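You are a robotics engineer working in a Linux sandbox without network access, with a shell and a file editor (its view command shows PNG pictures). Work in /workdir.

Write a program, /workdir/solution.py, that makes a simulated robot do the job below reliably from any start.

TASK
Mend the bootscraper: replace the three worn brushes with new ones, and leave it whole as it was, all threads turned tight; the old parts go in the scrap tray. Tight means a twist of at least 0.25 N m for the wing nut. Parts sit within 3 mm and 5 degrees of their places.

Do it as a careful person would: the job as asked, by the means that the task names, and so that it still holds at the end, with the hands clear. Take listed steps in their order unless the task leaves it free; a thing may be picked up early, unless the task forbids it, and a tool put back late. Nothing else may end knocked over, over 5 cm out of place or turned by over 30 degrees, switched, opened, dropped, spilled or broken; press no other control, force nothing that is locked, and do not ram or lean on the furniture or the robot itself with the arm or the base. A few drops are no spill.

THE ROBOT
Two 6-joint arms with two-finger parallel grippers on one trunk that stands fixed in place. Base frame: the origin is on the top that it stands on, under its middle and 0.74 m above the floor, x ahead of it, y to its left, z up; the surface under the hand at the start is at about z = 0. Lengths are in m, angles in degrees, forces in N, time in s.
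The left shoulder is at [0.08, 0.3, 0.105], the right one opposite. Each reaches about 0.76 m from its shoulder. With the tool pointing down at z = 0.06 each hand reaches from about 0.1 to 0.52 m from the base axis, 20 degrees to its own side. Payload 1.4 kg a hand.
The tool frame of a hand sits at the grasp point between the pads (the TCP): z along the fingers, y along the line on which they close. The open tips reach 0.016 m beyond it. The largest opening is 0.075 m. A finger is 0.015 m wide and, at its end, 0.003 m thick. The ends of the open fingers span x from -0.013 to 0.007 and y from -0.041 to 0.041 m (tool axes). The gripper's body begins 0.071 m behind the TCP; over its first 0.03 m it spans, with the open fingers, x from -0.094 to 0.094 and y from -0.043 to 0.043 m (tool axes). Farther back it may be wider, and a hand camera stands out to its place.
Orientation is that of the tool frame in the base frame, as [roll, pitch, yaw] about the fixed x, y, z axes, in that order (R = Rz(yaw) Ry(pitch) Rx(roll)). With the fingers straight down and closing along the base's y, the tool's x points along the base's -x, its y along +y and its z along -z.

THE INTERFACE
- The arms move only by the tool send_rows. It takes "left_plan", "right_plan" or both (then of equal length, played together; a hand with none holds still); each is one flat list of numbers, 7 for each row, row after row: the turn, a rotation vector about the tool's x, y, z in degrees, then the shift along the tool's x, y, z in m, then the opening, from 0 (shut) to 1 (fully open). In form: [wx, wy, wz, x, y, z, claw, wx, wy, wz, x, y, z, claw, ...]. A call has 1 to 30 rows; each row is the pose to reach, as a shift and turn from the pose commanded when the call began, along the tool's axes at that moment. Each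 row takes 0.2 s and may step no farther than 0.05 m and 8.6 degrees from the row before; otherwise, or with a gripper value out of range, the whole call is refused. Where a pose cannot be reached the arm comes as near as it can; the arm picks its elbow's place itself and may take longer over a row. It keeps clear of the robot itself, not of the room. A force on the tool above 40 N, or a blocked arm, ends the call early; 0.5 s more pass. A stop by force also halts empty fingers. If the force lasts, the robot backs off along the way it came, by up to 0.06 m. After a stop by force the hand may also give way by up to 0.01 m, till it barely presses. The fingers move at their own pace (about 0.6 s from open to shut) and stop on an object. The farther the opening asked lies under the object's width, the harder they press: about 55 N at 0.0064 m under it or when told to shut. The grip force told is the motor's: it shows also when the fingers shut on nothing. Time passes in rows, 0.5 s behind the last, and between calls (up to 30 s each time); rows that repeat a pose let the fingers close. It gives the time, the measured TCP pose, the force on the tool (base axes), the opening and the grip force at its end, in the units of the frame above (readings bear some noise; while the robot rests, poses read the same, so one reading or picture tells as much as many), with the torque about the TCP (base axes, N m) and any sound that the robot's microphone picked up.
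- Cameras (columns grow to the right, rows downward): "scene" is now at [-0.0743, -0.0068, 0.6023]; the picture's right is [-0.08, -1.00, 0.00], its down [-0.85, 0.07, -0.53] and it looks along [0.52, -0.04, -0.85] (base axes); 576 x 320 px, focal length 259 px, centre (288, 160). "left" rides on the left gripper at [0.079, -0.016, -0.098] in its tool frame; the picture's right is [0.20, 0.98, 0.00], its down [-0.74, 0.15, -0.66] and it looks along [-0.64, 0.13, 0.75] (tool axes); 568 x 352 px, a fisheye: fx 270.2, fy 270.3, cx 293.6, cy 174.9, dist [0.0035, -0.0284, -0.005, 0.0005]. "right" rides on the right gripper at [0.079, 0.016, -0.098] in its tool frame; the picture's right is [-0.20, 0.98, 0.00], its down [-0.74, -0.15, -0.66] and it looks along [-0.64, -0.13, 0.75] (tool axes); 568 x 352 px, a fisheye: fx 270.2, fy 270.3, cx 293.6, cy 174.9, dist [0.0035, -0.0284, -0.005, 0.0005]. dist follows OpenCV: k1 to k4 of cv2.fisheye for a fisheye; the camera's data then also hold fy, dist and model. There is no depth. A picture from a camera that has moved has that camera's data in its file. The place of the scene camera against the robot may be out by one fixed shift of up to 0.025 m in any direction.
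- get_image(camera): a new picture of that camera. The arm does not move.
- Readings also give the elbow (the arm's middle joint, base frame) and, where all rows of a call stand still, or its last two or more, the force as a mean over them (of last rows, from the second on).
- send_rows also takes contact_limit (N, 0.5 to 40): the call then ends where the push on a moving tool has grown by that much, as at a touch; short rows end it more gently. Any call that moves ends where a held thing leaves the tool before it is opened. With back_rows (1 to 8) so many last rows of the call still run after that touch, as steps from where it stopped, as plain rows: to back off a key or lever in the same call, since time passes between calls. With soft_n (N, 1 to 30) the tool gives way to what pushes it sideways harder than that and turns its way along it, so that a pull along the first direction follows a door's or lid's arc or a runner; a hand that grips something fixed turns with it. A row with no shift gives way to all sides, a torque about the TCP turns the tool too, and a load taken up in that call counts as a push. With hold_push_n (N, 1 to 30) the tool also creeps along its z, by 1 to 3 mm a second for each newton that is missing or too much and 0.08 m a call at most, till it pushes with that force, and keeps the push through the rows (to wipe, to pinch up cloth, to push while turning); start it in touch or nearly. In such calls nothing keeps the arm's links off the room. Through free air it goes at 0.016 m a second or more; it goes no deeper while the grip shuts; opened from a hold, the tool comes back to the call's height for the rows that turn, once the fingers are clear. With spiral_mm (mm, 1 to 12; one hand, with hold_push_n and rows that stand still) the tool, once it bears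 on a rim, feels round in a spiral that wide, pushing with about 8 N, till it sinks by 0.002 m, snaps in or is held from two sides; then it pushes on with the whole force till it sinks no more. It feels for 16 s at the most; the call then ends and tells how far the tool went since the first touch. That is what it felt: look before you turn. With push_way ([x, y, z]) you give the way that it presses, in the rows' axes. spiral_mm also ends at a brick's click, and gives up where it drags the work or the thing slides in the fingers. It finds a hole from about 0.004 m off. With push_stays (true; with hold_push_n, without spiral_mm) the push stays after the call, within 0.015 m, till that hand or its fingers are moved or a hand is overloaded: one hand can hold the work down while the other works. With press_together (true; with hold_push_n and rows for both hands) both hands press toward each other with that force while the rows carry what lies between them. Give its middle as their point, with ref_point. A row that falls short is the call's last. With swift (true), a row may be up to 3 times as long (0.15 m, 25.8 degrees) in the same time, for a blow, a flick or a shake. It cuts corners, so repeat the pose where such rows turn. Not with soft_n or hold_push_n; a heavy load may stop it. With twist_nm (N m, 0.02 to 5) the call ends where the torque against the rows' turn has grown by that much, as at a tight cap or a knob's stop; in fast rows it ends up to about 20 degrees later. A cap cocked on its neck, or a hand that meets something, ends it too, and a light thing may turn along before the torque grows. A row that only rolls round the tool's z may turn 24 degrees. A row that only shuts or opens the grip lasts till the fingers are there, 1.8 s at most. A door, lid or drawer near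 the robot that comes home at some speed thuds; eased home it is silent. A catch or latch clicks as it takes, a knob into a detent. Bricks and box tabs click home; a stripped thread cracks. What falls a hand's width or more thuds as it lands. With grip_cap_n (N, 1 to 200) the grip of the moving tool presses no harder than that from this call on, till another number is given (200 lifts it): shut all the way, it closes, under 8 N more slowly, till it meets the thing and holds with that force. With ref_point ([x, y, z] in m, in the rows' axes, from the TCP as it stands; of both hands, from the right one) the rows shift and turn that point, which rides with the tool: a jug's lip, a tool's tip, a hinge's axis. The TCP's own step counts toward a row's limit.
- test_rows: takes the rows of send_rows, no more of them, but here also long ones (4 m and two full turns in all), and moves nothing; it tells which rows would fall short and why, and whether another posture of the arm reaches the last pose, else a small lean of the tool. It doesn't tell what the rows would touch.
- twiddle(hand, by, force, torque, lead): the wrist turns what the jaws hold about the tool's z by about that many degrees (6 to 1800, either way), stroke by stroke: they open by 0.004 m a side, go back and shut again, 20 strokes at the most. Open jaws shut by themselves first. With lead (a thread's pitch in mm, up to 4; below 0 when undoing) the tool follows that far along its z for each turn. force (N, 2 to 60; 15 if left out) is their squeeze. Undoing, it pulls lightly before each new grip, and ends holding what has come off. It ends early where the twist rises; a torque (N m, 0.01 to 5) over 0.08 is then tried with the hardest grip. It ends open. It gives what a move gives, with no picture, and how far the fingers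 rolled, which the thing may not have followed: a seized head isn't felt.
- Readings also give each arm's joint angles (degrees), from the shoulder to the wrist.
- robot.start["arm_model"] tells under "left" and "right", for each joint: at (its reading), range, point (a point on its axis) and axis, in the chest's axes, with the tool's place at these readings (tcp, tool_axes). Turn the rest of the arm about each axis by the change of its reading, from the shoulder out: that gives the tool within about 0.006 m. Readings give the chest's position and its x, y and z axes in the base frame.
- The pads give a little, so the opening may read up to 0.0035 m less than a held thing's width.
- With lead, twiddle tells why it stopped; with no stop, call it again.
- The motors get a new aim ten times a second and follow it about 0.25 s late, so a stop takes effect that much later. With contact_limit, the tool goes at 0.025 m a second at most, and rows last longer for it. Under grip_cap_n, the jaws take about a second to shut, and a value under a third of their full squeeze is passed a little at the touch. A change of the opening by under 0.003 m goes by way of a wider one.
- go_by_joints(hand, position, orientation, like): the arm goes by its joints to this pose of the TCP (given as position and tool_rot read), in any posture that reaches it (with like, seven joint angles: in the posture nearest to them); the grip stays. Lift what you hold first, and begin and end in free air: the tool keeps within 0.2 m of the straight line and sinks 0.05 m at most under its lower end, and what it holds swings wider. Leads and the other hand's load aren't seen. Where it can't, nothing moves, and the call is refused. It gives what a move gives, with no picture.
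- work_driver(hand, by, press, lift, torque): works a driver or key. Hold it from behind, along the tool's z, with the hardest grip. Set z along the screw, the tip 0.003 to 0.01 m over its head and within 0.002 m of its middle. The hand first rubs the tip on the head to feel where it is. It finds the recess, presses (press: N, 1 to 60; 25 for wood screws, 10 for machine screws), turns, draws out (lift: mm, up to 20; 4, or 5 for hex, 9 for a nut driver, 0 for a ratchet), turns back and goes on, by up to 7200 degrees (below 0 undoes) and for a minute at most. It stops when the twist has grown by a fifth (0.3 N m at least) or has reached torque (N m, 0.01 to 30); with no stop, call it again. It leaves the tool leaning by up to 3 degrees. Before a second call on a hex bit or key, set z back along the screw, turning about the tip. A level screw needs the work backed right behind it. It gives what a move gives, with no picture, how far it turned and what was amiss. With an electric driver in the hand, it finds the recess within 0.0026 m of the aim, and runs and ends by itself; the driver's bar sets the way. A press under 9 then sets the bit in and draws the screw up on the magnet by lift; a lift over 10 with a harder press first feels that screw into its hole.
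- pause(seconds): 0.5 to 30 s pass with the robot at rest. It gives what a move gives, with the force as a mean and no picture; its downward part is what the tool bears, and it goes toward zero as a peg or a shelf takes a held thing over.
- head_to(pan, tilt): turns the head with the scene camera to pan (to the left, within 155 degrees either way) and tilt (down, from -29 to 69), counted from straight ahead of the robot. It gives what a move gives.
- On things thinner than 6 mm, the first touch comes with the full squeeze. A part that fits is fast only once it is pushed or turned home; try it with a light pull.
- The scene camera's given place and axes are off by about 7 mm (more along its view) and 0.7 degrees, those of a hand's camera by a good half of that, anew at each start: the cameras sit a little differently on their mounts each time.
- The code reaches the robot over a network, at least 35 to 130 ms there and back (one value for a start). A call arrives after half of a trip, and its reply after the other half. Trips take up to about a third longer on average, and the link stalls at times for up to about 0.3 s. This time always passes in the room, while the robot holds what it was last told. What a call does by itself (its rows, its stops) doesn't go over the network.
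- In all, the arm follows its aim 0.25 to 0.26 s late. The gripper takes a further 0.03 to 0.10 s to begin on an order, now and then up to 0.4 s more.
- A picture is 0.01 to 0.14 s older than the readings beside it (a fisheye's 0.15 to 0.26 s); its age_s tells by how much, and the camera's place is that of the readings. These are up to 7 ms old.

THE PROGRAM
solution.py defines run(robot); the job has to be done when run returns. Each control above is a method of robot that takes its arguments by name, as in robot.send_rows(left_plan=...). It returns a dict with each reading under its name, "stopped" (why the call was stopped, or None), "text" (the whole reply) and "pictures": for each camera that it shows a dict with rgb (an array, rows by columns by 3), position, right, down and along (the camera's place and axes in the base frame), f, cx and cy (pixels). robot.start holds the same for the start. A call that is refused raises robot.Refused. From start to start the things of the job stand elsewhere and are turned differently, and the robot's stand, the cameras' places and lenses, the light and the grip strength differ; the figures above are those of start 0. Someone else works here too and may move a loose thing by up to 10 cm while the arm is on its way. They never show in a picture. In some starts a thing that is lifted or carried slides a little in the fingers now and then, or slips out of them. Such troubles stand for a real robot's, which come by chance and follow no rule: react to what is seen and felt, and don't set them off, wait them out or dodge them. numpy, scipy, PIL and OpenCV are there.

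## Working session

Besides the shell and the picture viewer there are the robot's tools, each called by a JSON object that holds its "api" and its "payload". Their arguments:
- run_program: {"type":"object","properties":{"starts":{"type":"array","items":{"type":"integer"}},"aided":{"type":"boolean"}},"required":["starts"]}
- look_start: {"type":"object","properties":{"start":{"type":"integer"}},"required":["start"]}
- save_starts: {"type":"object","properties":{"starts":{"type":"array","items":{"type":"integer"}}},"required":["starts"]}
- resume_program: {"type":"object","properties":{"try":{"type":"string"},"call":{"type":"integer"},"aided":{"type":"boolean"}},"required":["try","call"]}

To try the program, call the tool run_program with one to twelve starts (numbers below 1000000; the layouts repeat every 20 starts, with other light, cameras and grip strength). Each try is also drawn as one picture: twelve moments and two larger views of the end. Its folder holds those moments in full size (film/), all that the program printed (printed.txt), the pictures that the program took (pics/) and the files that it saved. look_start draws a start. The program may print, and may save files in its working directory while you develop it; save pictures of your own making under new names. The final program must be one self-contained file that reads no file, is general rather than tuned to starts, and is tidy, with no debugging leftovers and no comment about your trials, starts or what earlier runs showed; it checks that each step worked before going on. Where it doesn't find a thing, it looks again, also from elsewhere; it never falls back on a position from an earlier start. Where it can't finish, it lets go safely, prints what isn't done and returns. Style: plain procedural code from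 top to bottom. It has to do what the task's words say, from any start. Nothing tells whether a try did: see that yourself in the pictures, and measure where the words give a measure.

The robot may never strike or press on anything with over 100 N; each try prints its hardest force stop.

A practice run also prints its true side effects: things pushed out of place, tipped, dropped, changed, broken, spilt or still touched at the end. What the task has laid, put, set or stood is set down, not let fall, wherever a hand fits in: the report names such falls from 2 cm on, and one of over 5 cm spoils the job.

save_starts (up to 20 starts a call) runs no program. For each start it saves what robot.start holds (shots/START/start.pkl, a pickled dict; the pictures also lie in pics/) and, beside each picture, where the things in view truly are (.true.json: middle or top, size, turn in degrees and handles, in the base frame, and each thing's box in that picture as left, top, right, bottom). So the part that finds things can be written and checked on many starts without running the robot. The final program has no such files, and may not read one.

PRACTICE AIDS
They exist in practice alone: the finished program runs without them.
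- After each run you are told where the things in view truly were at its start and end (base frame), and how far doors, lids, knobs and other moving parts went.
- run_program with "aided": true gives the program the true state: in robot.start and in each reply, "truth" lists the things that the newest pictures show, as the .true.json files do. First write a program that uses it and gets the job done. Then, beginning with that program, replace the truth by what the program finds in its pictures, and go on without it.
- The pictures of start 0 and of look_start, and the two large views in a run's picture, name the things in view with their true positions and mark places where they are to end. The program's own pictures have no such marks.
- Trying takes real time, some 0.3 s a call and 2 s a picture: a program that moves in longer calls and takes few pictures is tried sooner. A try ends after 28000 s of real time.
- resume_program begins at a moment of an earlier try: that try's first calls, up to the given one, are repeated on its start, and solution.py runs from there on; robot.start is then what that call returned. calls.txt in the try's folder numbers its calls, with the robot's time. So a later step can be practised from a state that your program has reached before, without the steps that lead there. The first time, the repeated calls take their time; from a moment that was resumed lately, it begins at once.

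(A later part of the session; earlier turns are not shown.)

```bash
cd /workdir/dev; wc -l *.py; cat build.sh; cat a_geom.py b_vision.py
```

```text
    92 a_geom.py
   311 b_vision.py
    81 c_arm.py
    47 c_parts.py
   228 d_track.py
    23 dims.py
   210 e_move.py
   154 f_find.py
   268 g_handle.py
   128 h_job.py
    42 kin.py
    77 mock.py
    16 mont.py
    21 ov.py
    19 replay.py
  1605 sol.py
     4 t_b2.py
     3 t_b3.py
    51 t_ba.py
    11 t_ba_collect.py
    58 t_batch.py
    41 t_cal.py
     9 t_cal2.py
     6 t_cal3.py
    31 t_collect.py
     9 t_dbg.py
     4 t_ends.py
    20 t_hole.py
    13 t_lag.py
    14 t_load.py
    22 t_nut.py
    14 t_nutcrop.py
     9 t_rail.py
    17 t_survey.py
     9 t_table.py
    11 t_tuft.py
    24 t_up.py
    21 view.py
    46 vis0.py
   139 vis1.py
    25 x1.py
    33 x2.py
    49 x3.py
    37 x4.py
    11 x5.py
    30 x6.py
    24 x7.py
     1 x_none.py
    75 z_debug.py
  4193 total
#!/bin/bash
cd /workdir/dev; cat a_geom.py b_vision.py c_parts.py c_arm.py d_track.py e_move.py f_find.py g_handle.py h_job.py "$@" z_debug.py > ../solution.py; cp ../solution.py sol.py; python3 -c "import sol"
import cv2
import numpy as np
from scipy.spatial.transform import Rotation
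from scipy.special import expit

inv = np.linalg.inv
norm = np.linalg.norm
rad = np.radians


class Trouble(Exception):
    """A step went wrong and may be tried again."""


class Missing(Exception):
    """The job cannot go on."""


# ---------------------------------------------------------------- geometry

def rot(vector):
    return cv2.Rodrigues(np.asarray(vector, float))[0]


def rotvec(R):
    return Rotation.from_matrix(R).as_rotvec()


def pose(R=np.eye(3), p=(0, 0, 0)):
    T = np.eye(4)
    T[:3, :3], T[:3, 3] = R, p
    return T


def shift(x=0.0, y=0.0, z=0.0):
    return pose(p=(x, y, z))


def turn(x=0.0, y=0.0, z=0.0):
    return pose(rot(rad([x, y, z])))


def pose_from(position, angles):
    return shift(*position) @ turn(z=angles[2]) @ turn(y=angles[1]) @ turn(x=angles[0])


def apply(T, points):
    return np.asarray(points, float) @ T[:3, :3].T + T[:3, 3]


def nudge(six):
    return pose(rot(six[3:]), six[:3])


def unnudge(T):
    return np.r_[T[:3, 3], rotvec(T[:3, :3])]


def cross_matrix(v):
    return np.array([[0, -v[2], v[1]], [v[2], 0, -v[0]], [-v[1], v[0], 0]])


def wrap(degrees, period=360):
    return (degrees + period / 2) % period - period / 2


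def heading(T):
    return np.degrees(np.arctan2(T[1, 0], T[0, 0]))


def flat(T):
    """The upright pose on the table under T."""
    return shift(*T[:2, 3]) @ turn(z=heading(T))


def tilt_of(T):
    return np.degrees(np.arccos(np.clip(T[2, 2], -1, 1)))


def down(x=0.0, y=0.0, z=0.0, yaw=0.0, lean=0.0):
    """Tool pose with the fingers down; they lean towards yaw, away from the camera."""
    return shift(x, y, z) @ turn(z=yaw) @ turn(y=180 - lean)


def blend(A, B, t):
    return pose(A[:3, :3] @ rot(t * rotvec(A[:3, :3].T @ B[:3, :3])), A[:3, 3] + t * (B[:3, 3] - A[:3, 3]))


def apart(A, B):
    """Distance in m and angle in degrees between two poses."""
    return norm(A[:3, 3] - B[:3, 3]), np.degrees(norm(rotvec(A[:3, :3].T @ B[:3, :3])))


# ---------------------------------------------------------------- pictures

TABLE, GREY, WOOD, BLUE, GREEN, TUFTS, RED, DARK, WORN, UNKNOWN = range(10)


def pixels(pic, X):
    """Points in the camera's frame to pixels."""
    r = np.hypot(X[:, 0], X[:, 1]) + 1e-12
    if "dist" in pic:
        th = np.arctan2(r, X[:, 2])
        s = th * np.polyval([*pic["dist"][::-1], 1], th * th) / r
    else:
        s = 1 / np.maximum(X[:, 2], 1e-3)
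    return np.c_[pic["cx"] + pic["f"] * s * X[:, 0], pic["cy"] + pic.get("fy", pic["f"]) * s * X[:, 1]]


def rays(pic, uv):
    """Pixels to unit directions in the camera's frame."""
    x = (uv[:, 0] - pic["cx"]) / pic["f"]
    y = (uv[:, 1] - pic["cy"]) / pic.get("fy", pic["f"])
    r = np.hypot(x, y) + 1e-12
    th = np.arctan(r)
    if "dist" in pic:
        for _ in range(7):
            th = r / np.polyval([*pic["dist"][::-1], 1], th * th)
    return np.c_[np.sin(th) * x / r, np.sin(th) * y / r, np.cos(th)]


def classify(pic):
    """Add soft colour maps to a picture, balanced so that the table is grey."""
    img = cv2.GaussianBlur(pic["rgb"].astype(np.float32), (0, 0), 0.7)
    logs = np.log(img + 6)
    a, b, light = logs[..., 0] - logs[..., 1], logs[..., 2] - logs[..., 1], img.mean(2)
    bright = light > np.percentile(light, 65)
    grey = bright & (np.abs(a + 0.1) < 0.2) & (np.abs(b + 0.04) < 0.12)
    grey = grey if grey.sum() > 500 else bright
    counts, a_bins, b_bins = np.histogram2d(a[grey], b[grey], bins=(70, 60), range=((-0.35, 0.35), (-0.3, 0.3)))
    i, j = np.unravel_index(cv2.GaussianBlur(counts, (0, 0), 2).argmax(), counts.shape)
    a, b, light = a - a_bins[i] - 0.005, b - b_bins[j] - 0.005, light / np.median(light[grey])
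    tan, off_tan = 0.45 * a - 0.89 * b, 0.89 * a + 0.45 * b
    maps = {WOOD: expit((tan - 0.17) / 0.035) * expit((0.3 - off_tan) / 0.05) * expit((off_tan + 0.22) / 0.05),
            BLUE: expit((b - 0.27) / 0.05) * expit(-(a + 0.03) / 0.05),
            GREEN: expit((-a - 0.4) / 0.07) * expit((-b - 0.1) / 0.07),
            RED: expit((a - 0.5) / 0.07) * expit((b + 0.25) / 0.05)}
    plain = np.prod([1 - m for m in maps.values()], 0)
    maps[DARK] = plain * expit((0.58 - light) / 0.06)
    maps[TABLE] = plain - maps[DARK]
    maps[GREY] = expit((0.085 - np.hypot(a, b)) / 0.01)
    maps[WORN] = np.maximum(expit((tan - 0.1) / 0.025) * (1 - maps[RED]) * (1 - maps[GREEN]),
                            plain * expit((0.45 - light) / 0.05))
    maps[TUFTS] = np.log(maps[GREEN] * img[..., 1] + 20)
    pic.update(img=img, hidden=np.zeros(light.shape, bool), maps={k: m.astype(np.float32) for k, m in maps.items()})
    return pic


def sample(image, uv):
    uv = uv.astype(np.float32)
    return cv2.remap(image, uv[..., 0], uv[..., 1], cv2.INTER_LINEAR, borderMode=cv2.BORDER_REPLICATE)


def sample_maps(pic, colours, uv, blur=0):
    values = np.zeros(uv.shape[:2], np.float32)
    for colour in np.unique(colours):
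        image = cv2.GaussianBlur(pic["maps"][colour], (0, 0), blur) if blur else pic["maps"][colour]
        values[colours == colour] = sample(image, uv[colours == colour])
    return values


def in_view(pic, X):
    """Which points (camera frame) lie in the picture and not behind the fingers."""
    uv = pixels(pic, X)
    height, width = pic["hidden"].shape
    ok = (uv[:, 0] > 4) & (uv[:, 0] < width - 5) & (uv[:, 1] > 4) & (uv[:, 1] < height - 5) & (X[:, 2] > 0.005)
    ok[ok] = ~pic["hidden"][uv[ok, 1].astype(int), uv[ok, 0].astype(int)]
    return ok


# ---------------------------------------------------------------- fitting shapes to pictures

def box(x, y, z, colour, radius=0.0):
    """A coloured box. Its edges are matched to pictures if their radius is given."""
    return np.array([min(x), min(y), min(z)]), np.array([max(x), max(y), max(z)]), colour, radius


def moved(T, boxes):
    """Upright boxes around these, once shifted and turned."""
    return [box(*apply(T, cloud([b], 9)).T, b[2], b[3]) for b in boxes]


def cloud(boxes, spacing=0.014):
    """Points all through these boxes."""
    grids = [np.meshgrid(*(np.linspace(a, b, int((b - a) / spacing) + 2) for a, b in zip(*box[:2]))) for box in boxes]
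    return np.concatenate([np.stack(grid, -1).reshape(-1, 3) for grid in grids])


def cast(scene, directions):
    """Distance and colour of the first box that each ray from the camera meets."""
    depth, colour = np.full(len(directions), 9.0), np.full(len(directions), TABLE)
    for T, boxes in scene:
        back = inv(T)
        d = back[:3, :3] @ directions.T
        d[np.abs(d) < 1e-9] = 1e-9
        for low, high, kind, _ in boxes:
            a, b = (low - back[:3, 3])[:, None] / d, (high - back[:3, 3])[:, None] / d
            near, far = np.minimum(a, b).max(0), np.maximum(a, b).min(0)
            hit = (near < far) & (near > 0) & (near < depth)
            depth[hit], colour[hit] = near[hit], kind
    return depth, colour


def edge_normals(pic, T, points, directions):
    along = pixels(pic, apply(T, points + 1e-4 * directions)) - pixels(pic, apply(T, points))
    return along[:, ::-1] * [1, -1] / (norm(along, axis=1)[:, None] + 1e-12)


def in_sight(pic, scene, X):
    distance = norm(X, axis=1)
    return in_view(pic, X) & (cast(scene, X / distance[:, None])[0] > distance - 0.0005)


def outline(pic, T, boxes, others):
    """Visible points on box edges where the colour changes: points, outward normals, inner colour."""
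    edges = []
    for low, high, colour, radius in boxes:
        for axis in range(3) if radius else ():
            for first, second in (-1, -1), (-1, 1), (1, -1), (1, 1):
                corner, along = np.roll([0, first, second], axis), np.eye(3)[axis]
                steps = ticks((high - low)[axis] / 2 - 0.0015, 0.003)[:, None]
                points = (low + high + corner * (high - low)) / 2 + steps * along
                edges.append(np.c_[points, np.tile([*along, *corner, radius, colour], (len(steps), 1))])
    edges, scene = np.concatenate(edges), [(T, boxes), *others]
    edges = edges[in_sight(pic, scene, apply(T, edges[:, :3]))]
    points, along, corners, radii, colours = np.split(edges, [3, 6, 9, 10], 1)
    uv, normals, colours = pixels(pic, apply(T, points)), edge_normals(pic, T, points, along), colours[:, 0].astype(int)
    a, far_a, b, far_b = (cast(scene, rays(pic, uv + k * normals))[1] for k in (-0.4, -3, 0.4, 3))
    flip = b == colours
    normals[flip] *= -1
    ok = (a != b) & (a == far_a) & (b == far_b) & ((a == colours) | flip) & (np.where(flip, a, b) != UNKNOWN)
    out = np.cross(along, points - inv(T)[:3, 3])
    out *= (np.sign((out * corners).sum(1)) / norm(out, axis=1))[:, None]
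    return (points + radii * (out - corners))[ok], normals[ok], colours[ok]


TUFT = np.array([0.008, 0.0085, 0])
GAPS = np.array([TUFT * (i, j, 0) + (0, 0, 0.038) for i in range(-8, 9) for j in (-1, 0, 1)])
CELL = np.array([(a, b, 0) for a in np.arange(-2.5, 3) / 6 for b in np.arange(-2.5, 3) / 6])


def find_gaps(pic, T, scene):
    """Where the dark gaps between a new brush's tufts lie: points, weighted normals, places found, which are clear."""
    X = apply(T, (GAPS[:, None] + CELL * TUFT).reshape(-1, 3))
    seen = in_sight(pic, scene, X).reshape(len(GAPS), -1).all(1)
    light = sample(pic["maps"][TUFTS], pixels(pic, X).reshape(len(GAPS), -1, 2))
    uv, found = pixels(pic, apply(T, GAPS)), []
    for axis in 0, 1:
        step, normals = TUFT * np.eye(3)[axis], edge_normals(pic, T, GAPS, np.eye(3)[1 - axis])
        wave = -light @ np.exp(2j * np.pi * CELL[:, axis]) / len(CELL)
        size = np.abs(((pixels(pic, apply(T, GAPS + step)) - uv) * normals).sum(1))
        places = pixels(pic, apply(T, GAPS + step * np.angle(wave)[:, None] / (2 * np.pi)))
        found.append([v[seen & (size > 7)] for v in (GAPS, normals * np.minimum(14 / size, 1)[:, None], places,
                                                     np.abs(wave) > 0.02)])
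    return [np.concatenate(v) for v in zip(*found)]


def find_edges(pic, uv, normals, colours, reach):
    """Where each colour really ends along its normal, and whether such an end was found."""
    steps, rows = np.arange(-reach - 6, reach + 7), np.arange(len(uv))
    line = uv[:, None] + steps[None, :, None] * normals[:, None]
    share = sample_maps(pic, colours, line)
    fall = sum(share[:, 6 - k:-6 - k] - share[:, 6 + k:-6 + k] for k in (1, 2, 3)) / 3
    best = (fall * (1 - 0.3 * (steps[6:-6] / reach) ** 2)).argmax(1)
    profile = sample(pic["img"], line)[rows[:, None], best[:, None] + np.arange(13)]
    profile = np.einsum("ntk,nk->nt", profile, profile[:, 2:4].mean(1) - profile[:, 9:11].mean(1))
    slope = profile[:, :-2] - profile[:, 2:]
    peak = 3 + slope[:, 3:8].argmax(1)
    before, at, after = slope[rows, peak - 1], slope[rows, peak], slope[rows, peak + 1]
    fine = np.clip(0.5 * (before - after) / np.minimum(before - 2 * at + after, -1e-3), -1, 1)
    found = uv + (best - reach + peak - 5 + fine)[:, None] * normals
    return found, (fall[rows, best] > 0.4) & (sample(pic["hidden"].astype(np.uint8), found[None])[0] == 0)


def slide_outline(pic, uv, normals, colours, reach):
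    """Shift and turn an outline in the picture to where it matches best."""
    steps = np.arange(-reach, reach + 1, 3.0)
    shifts = np.array([(a, b) for a in steps for b in steps])
    middle, few, best = uv.mean(0), slice(None, None, len(uv) // 200 + 1), (-9, uv)
    for angle in rad(np.arange(-6, 7, 2)):
        turned = (uv - middle) @ rot([0, 0, angle])[:2, :2] + middle
        inner, outer = (sample_maps(pic, colours[few], (turned + k * normals)[few, None] + shifts, 2) for k in (-4, 4))
        score = (inner - outer).mean(0) * (1 - 0.15 * (shifts ** 2).sum(1) / reach ** 2)
        if score.max() > best[0]:
            best = score.max(), turned + shifts[score.argmax()]
    return best[1]


def align(pic, T, points, normals, found, prior, prior_info, scale):
    """Robust least squares: bring model points onto the found edges. Returns the pose and its information."""
    for _ in range(5):
        uv = pixels(pic, apply(T, points))
        miss = ((found - uv) * normals).sum(1)
        J = np.stack([((pixels(pic, apply(T @ nudge(1e-5 * e), points)) - uv) * normals).sum(1) / 1e-5
                      for e in np.eye(6)], 1)
        weight = 1 / ((1 + (miss / scale) ** 2) * max(scale, 1.8)) ** 2
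        info = J.T @ (J * weight[:, None]) + prior_info
        T = T @ nudge(np.linalg.solve(info, J.T @ (weight * miss) + prior_info @ unnudge(inv(T) @ prior)))
    return T, info


def fit(pic, prior, covariance, shape, gaps=None, start=None):
    """Fit a pose in the camera's frame to shape(T), the outline, and to gaps(T). Returns pose, covariance, share matched."""
    T, prior_info, rounds = prior if start is None else start, inv(covariance), [(4, 1.5), (3, 1), (3, 1), (3, 1)]
    points, normals, colours = shape(T)
    if len(points) >= 20 and (start is None or not gaps):
        uv, rounds = pixels(pic, apply(T, points)), [(10, 6), (7, 3)] + rounds
        spread = sum((pixels(pic, apply(T @ nudge(e), points)) - uv) ** 2 for e in np.linalg.cholesky(covariance).T)
        spread = np.sqrt(np.median(spread.sum(1)))
        if spread > 4 and start is None:
            found = slide_outline(pic, uv, normals, colours, min(3 * int(spread), 45))
            T, _ = align(pic, T, np.r_[points, points], np.repeat(np.eye(2), len(points), 0), np.r_[found, found],
                         prior, prior_info, 20)
    for reach, scale in rounds:
        points, normals, colours = shape(T)
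        matches = [gaps(T)] if gaps and reach < 5 else []
        if len(points):
            matches.append((points, normals, *find_edges(pic, pixels(pic, apply(T, points)), normals, colours, reach)))
        if sum(len(match[0]) for match in matches) < 20:
            return prior, covariance, 0.0
        points, normals, found, ok = map(np.concatenate, zip(*matches))
        T, info = align(pic, T, points[ok], normals[ok], found[ok], prior, prior_info, scale)
    miss = ((found - pixels(pic, apply(T, points))) * normals).sum(1)
    good = ok & (np.abs(miss) < 1.5)
    note_fit(pic, T, points, good)  #D
    return T, inv(info), good.mean()


# ---------------------------------------------------------------- searching pictures from above

def overhead(pic, image, xs, ys, z, unseen=0.0):
    """A picture's map laid onto the level plane at height z."""
    x, y = np.meshgrid(xs, ys)
    X = apply(inv(pic["camera"]), np.c_[x.ravel(), y.ravel(), np.full(x.size, z)])
    values = sample(image, pixels(pic, X).reshape(*x.shape, 2))
    return np.where(in_view(pic, X).reshape(x.shape), values, np.float32(unseen))


def ticks(reach, cell):
    return cell * np.arange(-int(reach / cell), int(reach / cell) + 1)


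def sweep(image, kernel):
    return cv2.filter2D(image, -1, kernel.astype(np.float32), borderType=cv2.BORDER_CONSTANT)


def spot(pics, marks, period, centre, radius, z, least):
    """Where things with these coloured boxes stand at height z: (score, pose), best first."""
    cell, band = 0.003 + radius / 400, 0.012
    size = max(norm(np.maximum(-low, high)[:2]) for low, high, _, _ in marks) + band
    xs, ys = centre[0] + ticks(radius + size, cell), centre[1] + ticks(radius + size, cell)
    maps = []
    for low, high, colour, _ in marks:
        colour = np.max([np.minimum(*(overhead(pic, pic["maps"][colour], xs, ys, z + end[2]) for end in (low, high)))
                         for pic in pics], 0)
        bare = np.min([overhead(pic, pic["maps"][TABLE], xs, ys, z + high[2], 9) for pic in pics], 0)
        maps.append((colour, colour + np.where(bare < 2, -0.5 * bare, 0.2).astype(np.float32)))
    x, y = np.meshgrid(ticks(size, cell), ticks(size, cell))
    best, yaws = np.zeros((len(ys), len(xs))), np.zeros((len(ys), len(xs)))
    for yaw in range(-period // 2, period // 2, 4):
        local, score, total = apply(turn(z=-yaw), np.stack([x, y, 0 * x], -1))[..., :2], 0, 0
        for (low, high, _, _), (around, inside) in zip(marks, maps):
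            outside = np.maximum(low[:2] - local, local - high[:2]).max(-1)
            kernel = np.clip(-outside / cell, -1, 1) * (np.abs(outside) < band)
            score = score + sweep(inside, kernel.clip(0, 1)) + sweep(around, kernel.clip(-1, 0))
            total += kernel.clip(0, 1).sum()
        yaws[score / total > best] = yaw
        best = np.maximum(best, score / total)
    x, y = np.meshgrid(xs, ys)
    best[np.hypot(x - centre[0], y - centre[1]) > radius] = 0
    found = []
    while best.max() > least:
        i = np.unravel_index(best.argmax(), best.shape)
        found.append((best[i], shift(x[i], y[i], z) @ turn(z=yaws[i])))
        local = apply(inv(found[-1][1]), np.stack([x, y, 0 * x], -1))
        best[(np.abs(local[..., 0]) < size + 0.03) & (np.abs(local[..., 1]) < 0.035)] = 0
    return found


HUB_TOP = 0.012


def spot_nut(pic, centre, radius, z, least):
    """Where upright wing nuts stand, best first: a dark bore in a bright ring, and two wing tips that mirror the sky."""
    cell = 0.0005
    xs, ys = centre[0] + ticks(radius + 0.02, cell), centre[1] + ticks(radius + 0.02, cell)
    logs = np.log(pic["img"] + 6)
    light = overhead(pic, logs[..., 2], xs, ys, z + HUB_TOP)
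    x, y = np.meshgrid(ticks(0.008, cell), ticks(0.008, cell))
    r, angle = np.hypot(x, y), np.degrees(np.arctan2(y, x))
    areas = [r < 0.004] + [(np.abs(r - 0.006) < 0.001) & (np.abs(wrap(angle - a)) < 30) for a in range(0, 360, 45)]
    bore, *ring = (sweep(light, area / area.sum()) for area in areas)
    score = ((np.min(ring, 0) + np.mean(ring, 0)) / 2 - bore) * (sweep(1.0 * (light == 0), r < 0.008) < 0.5)
    x, y = np.meshgrid(xs, ys)
    score[np.hypot(x - centre[0], y - centre[1]) > radius] = 0
    tint, found = cv2.GaussianBlur(logs[..., 2] - logs[..., 1], (0, 0), 2), []
    while score.max() > least and len(found) < 4:
        i = np.unravel_index(score.argmax(), score.shape)
        poses = [shift(x[i], y[i], z) @ turn(z=yaw) for yaw in range(-90, 90, 4)]
        tips = [apply(inv(pic["camera"]) @ T, [(0.0155, 0, 0.021), (-0.0155, 0, 0.021)]) for T in poses]
        found.append((score[i], poses[sample(tint, np.array([pixels(pic, X) for X in tips])).sum(1).argmax()]))
        score[np.hypot(x - x[i], y - y[i]) < 0.02] = 0
    return found
```

```bash
cd /workdir/dev; cat c_parts.py c_arm.py
```

```text
# ---------------------------------------------------------------- the parts
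# Each part has x along its length, and its origin under its middle or its hole.
# boxes: its shape; marks: what to search for; period: the turn after which it looks the same;
# entry: how far it sinks into its seat; way_in: shifts (mm), roll and pitch on its way there, which let the
# seat's sides guide it; the rest tells how it is held.

STUD_Y, STUD_TOP, SIDE_TOP, PITCH, THREAD = 0.1015, 0.099, 0.086, 0.00125, 0.008
SOLE_GRIP = dict(period=180, entry=0.014, width=0.04, opening=0.05, weight=1.0, middle=0.0, height=0.0085,
                 leans=(10, 20, 0, 30), offsets=(0, 0.02, -0.02, 0.035, -0.035), hover=0.05)
BASE = dict(kind="base", period=180, least=0.2, marks=[box((-0.105, 0.105), (-0.135, 0.135), (0.007, 0.007), BLUE)],
            boxes=[box((-0.1047, 0.1047), (-0.1347, 0.1347), (0.0017, 0.0077), BLUE, 0.003)]
            + [part for T in (turn(), turn(z=180)) for part in moved(T, [
                box((-0.095, 0.095), (0.115, 0.119), (0.008, 0.036), BLUE, 0.001),
                box((-0.095, 0.095), (0.093, 0.115), (0.008, 0.022), BLUE),
                box((-0.086, 0.086), (0.05, 0.093), (0.008, 0.017), BLUE),
                box((-0.004, 0.004), (STUD_Y - 0.004, STUD_Y + 0.004), (0.008, STUD_TOP), UNKNOWN)])])
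TRAY = dict(kind="tray", period=90, marks=[box((-0.112, 0.112), (-0.112, 0.112), (0.004, 0.03), RED)],
            boxes=[box((-0.112, 0.112), (-0.112, 0.112), (0, 0.004), RED)]
            + [part for yaw in (0, 90, 180, 270) for part in moved(turn(z=yaw), [
                box((-0.115, 0.115), (0.107, 0.115), (0, 0.035), RED)])])
NEW_BRUSH = dict(SOLE_GRIP, kind="new brush", marks=[box((-0.072, 0.072), (-0.017, 0.017), (0.022, 0.036), GREEN)],
                 way_in=[(-3, -3, 18, 8, 3.5), (-3, -3, 6, 8, 3.5), (3, -3, 6, 8, 3.5), (3, -3, 4, 8, 0),
                         (1, 3, 4, 8, 0), (1, 3, 1, 0, 0)],
                 boxes=[box((-0.092, 0.092), (-0.02, 0.02), (0, 0.014), WOOD, 0.0015),
                        box((-0.073, 0.073), (-0.018, 0.018), (0.014, 0.038), GREEN)])
WORN_BRUSH = dict(SOLE_GRIP, kind="worn brush", way_in=[], marks=[box((-0.085, 0.085), (-0.02, 0.02), (0.01, 0.03), WORN)],
                  boxes=[box((-0.092, 0.092), (-0.02, 0.02), (0, 0.014), WORN),
                         box((-0.076, 0.076), (-0.02, 0.02), (0.014, 0.038), UNKNOWN)])
SIDE_BRUSH = dict(kind="side brush", period=360, entry=STUD_TOP - 0.022, width=0.056, opening=0.075, weight=2.5,
                  middle=-0.016, height=0.035, leans=(15, 20, 25, 30), offsets=(0, -0.02), hover=0.05,
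                  way_in=[(0, -2.5, 22, 0, 0), (0, -2.5, 5, 0, 0)],
                  marks=[box((-0.088, 0.088), (-0.024, 0.012), (0.064, 0.064), WOOD),
                         box((-0.08, 0.08), (-0.044, -0.024), (0.06, 0.06), DARK)],
                  boxes=[box((-0.088, 0.088), (-0.024, 0.012), (0, 0.064), WOOD, 0.0016),
                         box((-0.08, 0.08), (-0.044, -0.024), (0.024, 0.062), DARK)])
NUT = dict(kind="nut", period=180, entry=STUD_TOP - SIDE_TOP - THREAD, width=0.0165, opening=0.075, weight=0.2,
           middle=0.0, height=0.009, leans=(10, 15, 20), offsets=(0,), hover=0.03, marks=[], way_in=[],
           boxes=[box((-0.02, 0.02), (-0.012, 0.012), (0, 0.022), UNKNOWN)])

SLIDES = {"new brush": (0, -0.003, 0.003, 0.006, 0.009), "side brush": (0, 0.006, 0.012, 0.018, 0.024, 0.03)}

SOLE_SEATS = [shift(x, 0, 0.008) @ turn(z=90) for x in (-0.062, 0, 0.062)]
SIDE_SEATS = {"left": shift(0, STUD_Y, 0.022), "right": shift(0, -STUD_Y, 0.022) @ turn(z=180)}
NUT_SEATS = {"left": shift(0, STUD_Y, SIDE_TOP) @ turn(z=90), "right": shift(0, -STUD_Y, SIDE_TOP) @ turn(z=90)}
TRAY_SEATS = [shift(x, 0, 0.004) @ turn(z=90) for x in (0.065, 0, -0.065)]



# ---------------------------------------------------------------- the arms

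SIDE = {"left": 1, "right": -1}
JOINTS = [0, 1, 3, 4, 5, 6]
OPEN = 0.075
BACKLASH = np.array([0.14, 0, 0, 0.03, 0.07, 0.04])          # degrees by which each joint trails its motor
FRICTION = np.array([0.25, 0.49, 0.48, 0.39, 0.37, 0.3])     # degrees by which each motor trails its aim
STIFFNESS = rad([80, 80, 80, 10, 10, 10])                    # N m per degree between aim and motor
GIVE = np.array([0, 0, 0, 0.47, 0.47, 0])                    # degrees per N m between motor and joint


def forward(arm, q):
    """Tool pose and Jacobian at joint angles q."""
    T, lines = arm["chest"], []
    for axis, point, angle in zip(arm["axes"], arm["points"], rad(q - arm["at"])):
        lines.append((T[:3, :3] @ axis, apply(T, point)))
        R = rot(axis * angle)
        T = T @ pose(R, point - R @ point)
    T = T @ arm["tool"]
    return T, np.array([[*(cross_matrix(a) @ (T[:3, 3] - p)), *a] for a, p in lines]).T


def inverse(arm, T, q=None):
    """Joint angles for a tool pose (near q, if given), and the degrees left to the nearest joint limit."""
    if q is None:
        out = bearing(arm, T)
        q = np.array([out * arm["axes"][0][2], 25, 76, 79, 90, wrap(heading(T @ turn(y=180)) - out) * arm["axes"][5][2]])
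    for _ in range(30):
        now, J = forward(arm, q)
        miss = np.r_[T[:3, 3] - now[:3, 3], rotvec(T[:3, :3] @ now[:3, :3].T)]
        if np.abs(miss).max() < 2e-5:
            return q, min((q - arm["range"][:, 0]).min(), (arm["range"][:, 1] - q).min())
        step = np.linalg.solve(J.T @ J + 1e-5 * np.eye(6), J.T @ miss)
        q = q + np.degrees(step * min(1, 0.4 / np.abs(step).max()))
    return q, -99.0


def bearing(arm, T):
    """The direction from the shoulder to T, in degrees."""
    x, y = T[:2, 3] - arm["points"][0][:2]
    return np.degrees(np.arctan2(y, x))


def reach(arm, T):
    """The level distance from the shoulder to T."""
    return norm(T[:2, 3] - arm["points"][0][:2])


def sag(arm, q):
    """The degrees by which the hand's weight bends the wrist beyond its motors."""
    T, J = forward(arm, q)
    weight = np.array([0, 0, -9.0])
    return GIVE * (J.T @ np.r_[weight, np.cross(-0.1 * T[:3, 2], weight)])


def new_arm(start, name):
    model = start["arm_model"][name]
    arm = {key: np.array(model[source], float)[JOINTS]
           for key, source in (("axes", "axis"), ("points", "point"), ("at", "at"), ("range", "range"))}
    arm["axes"] /= norm(arm["axes"], axis=1)[:, None]
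    u, _, vt = np.linalg.svd(np.array(model["tool_axes"]).T)
    arm.update(name=name, side=SIDE[name], tool=pose(u @ vt, model["tcp"]), chest=shift(*start["chest position"]))
    arm.update(motors=arm["at"], slack=np.zeros(6))
    take_readings(arm, start)
    arm.update(aim=arm["motors"], sent=arm["read"], opening=arm["gap"])
    return arm


def take_readings(arm, reply):
    name = arm["name"]
    arm["told"] = [[float(v) for v in reply[name + key]] for key in ("_position", "_tool_rot", "_joint angles")]
    arm["read"] = pose_from(*arm["told"][:2])
    motors = inverse(arm, arm["read"], np.array(arm["told"][2])[JOINTS])[0]
    arm.update(motors=motors, slack=np.clip(arm["slack"] + arm["motors"] - motors, -BACKLASH, BACKLASH))
    arm["q"] = motors + arm["slack"] + sag(arm, motors)
    arm["gap"] = reply[name + "_finger_gap"]
    arm["squeeze"] = reply[name + "_gripper_force"]
    arm["force"] = np.array(reply[name + "_ft_force"])
    arm["moment"] = np.array(reply[name + "_moment"])
```

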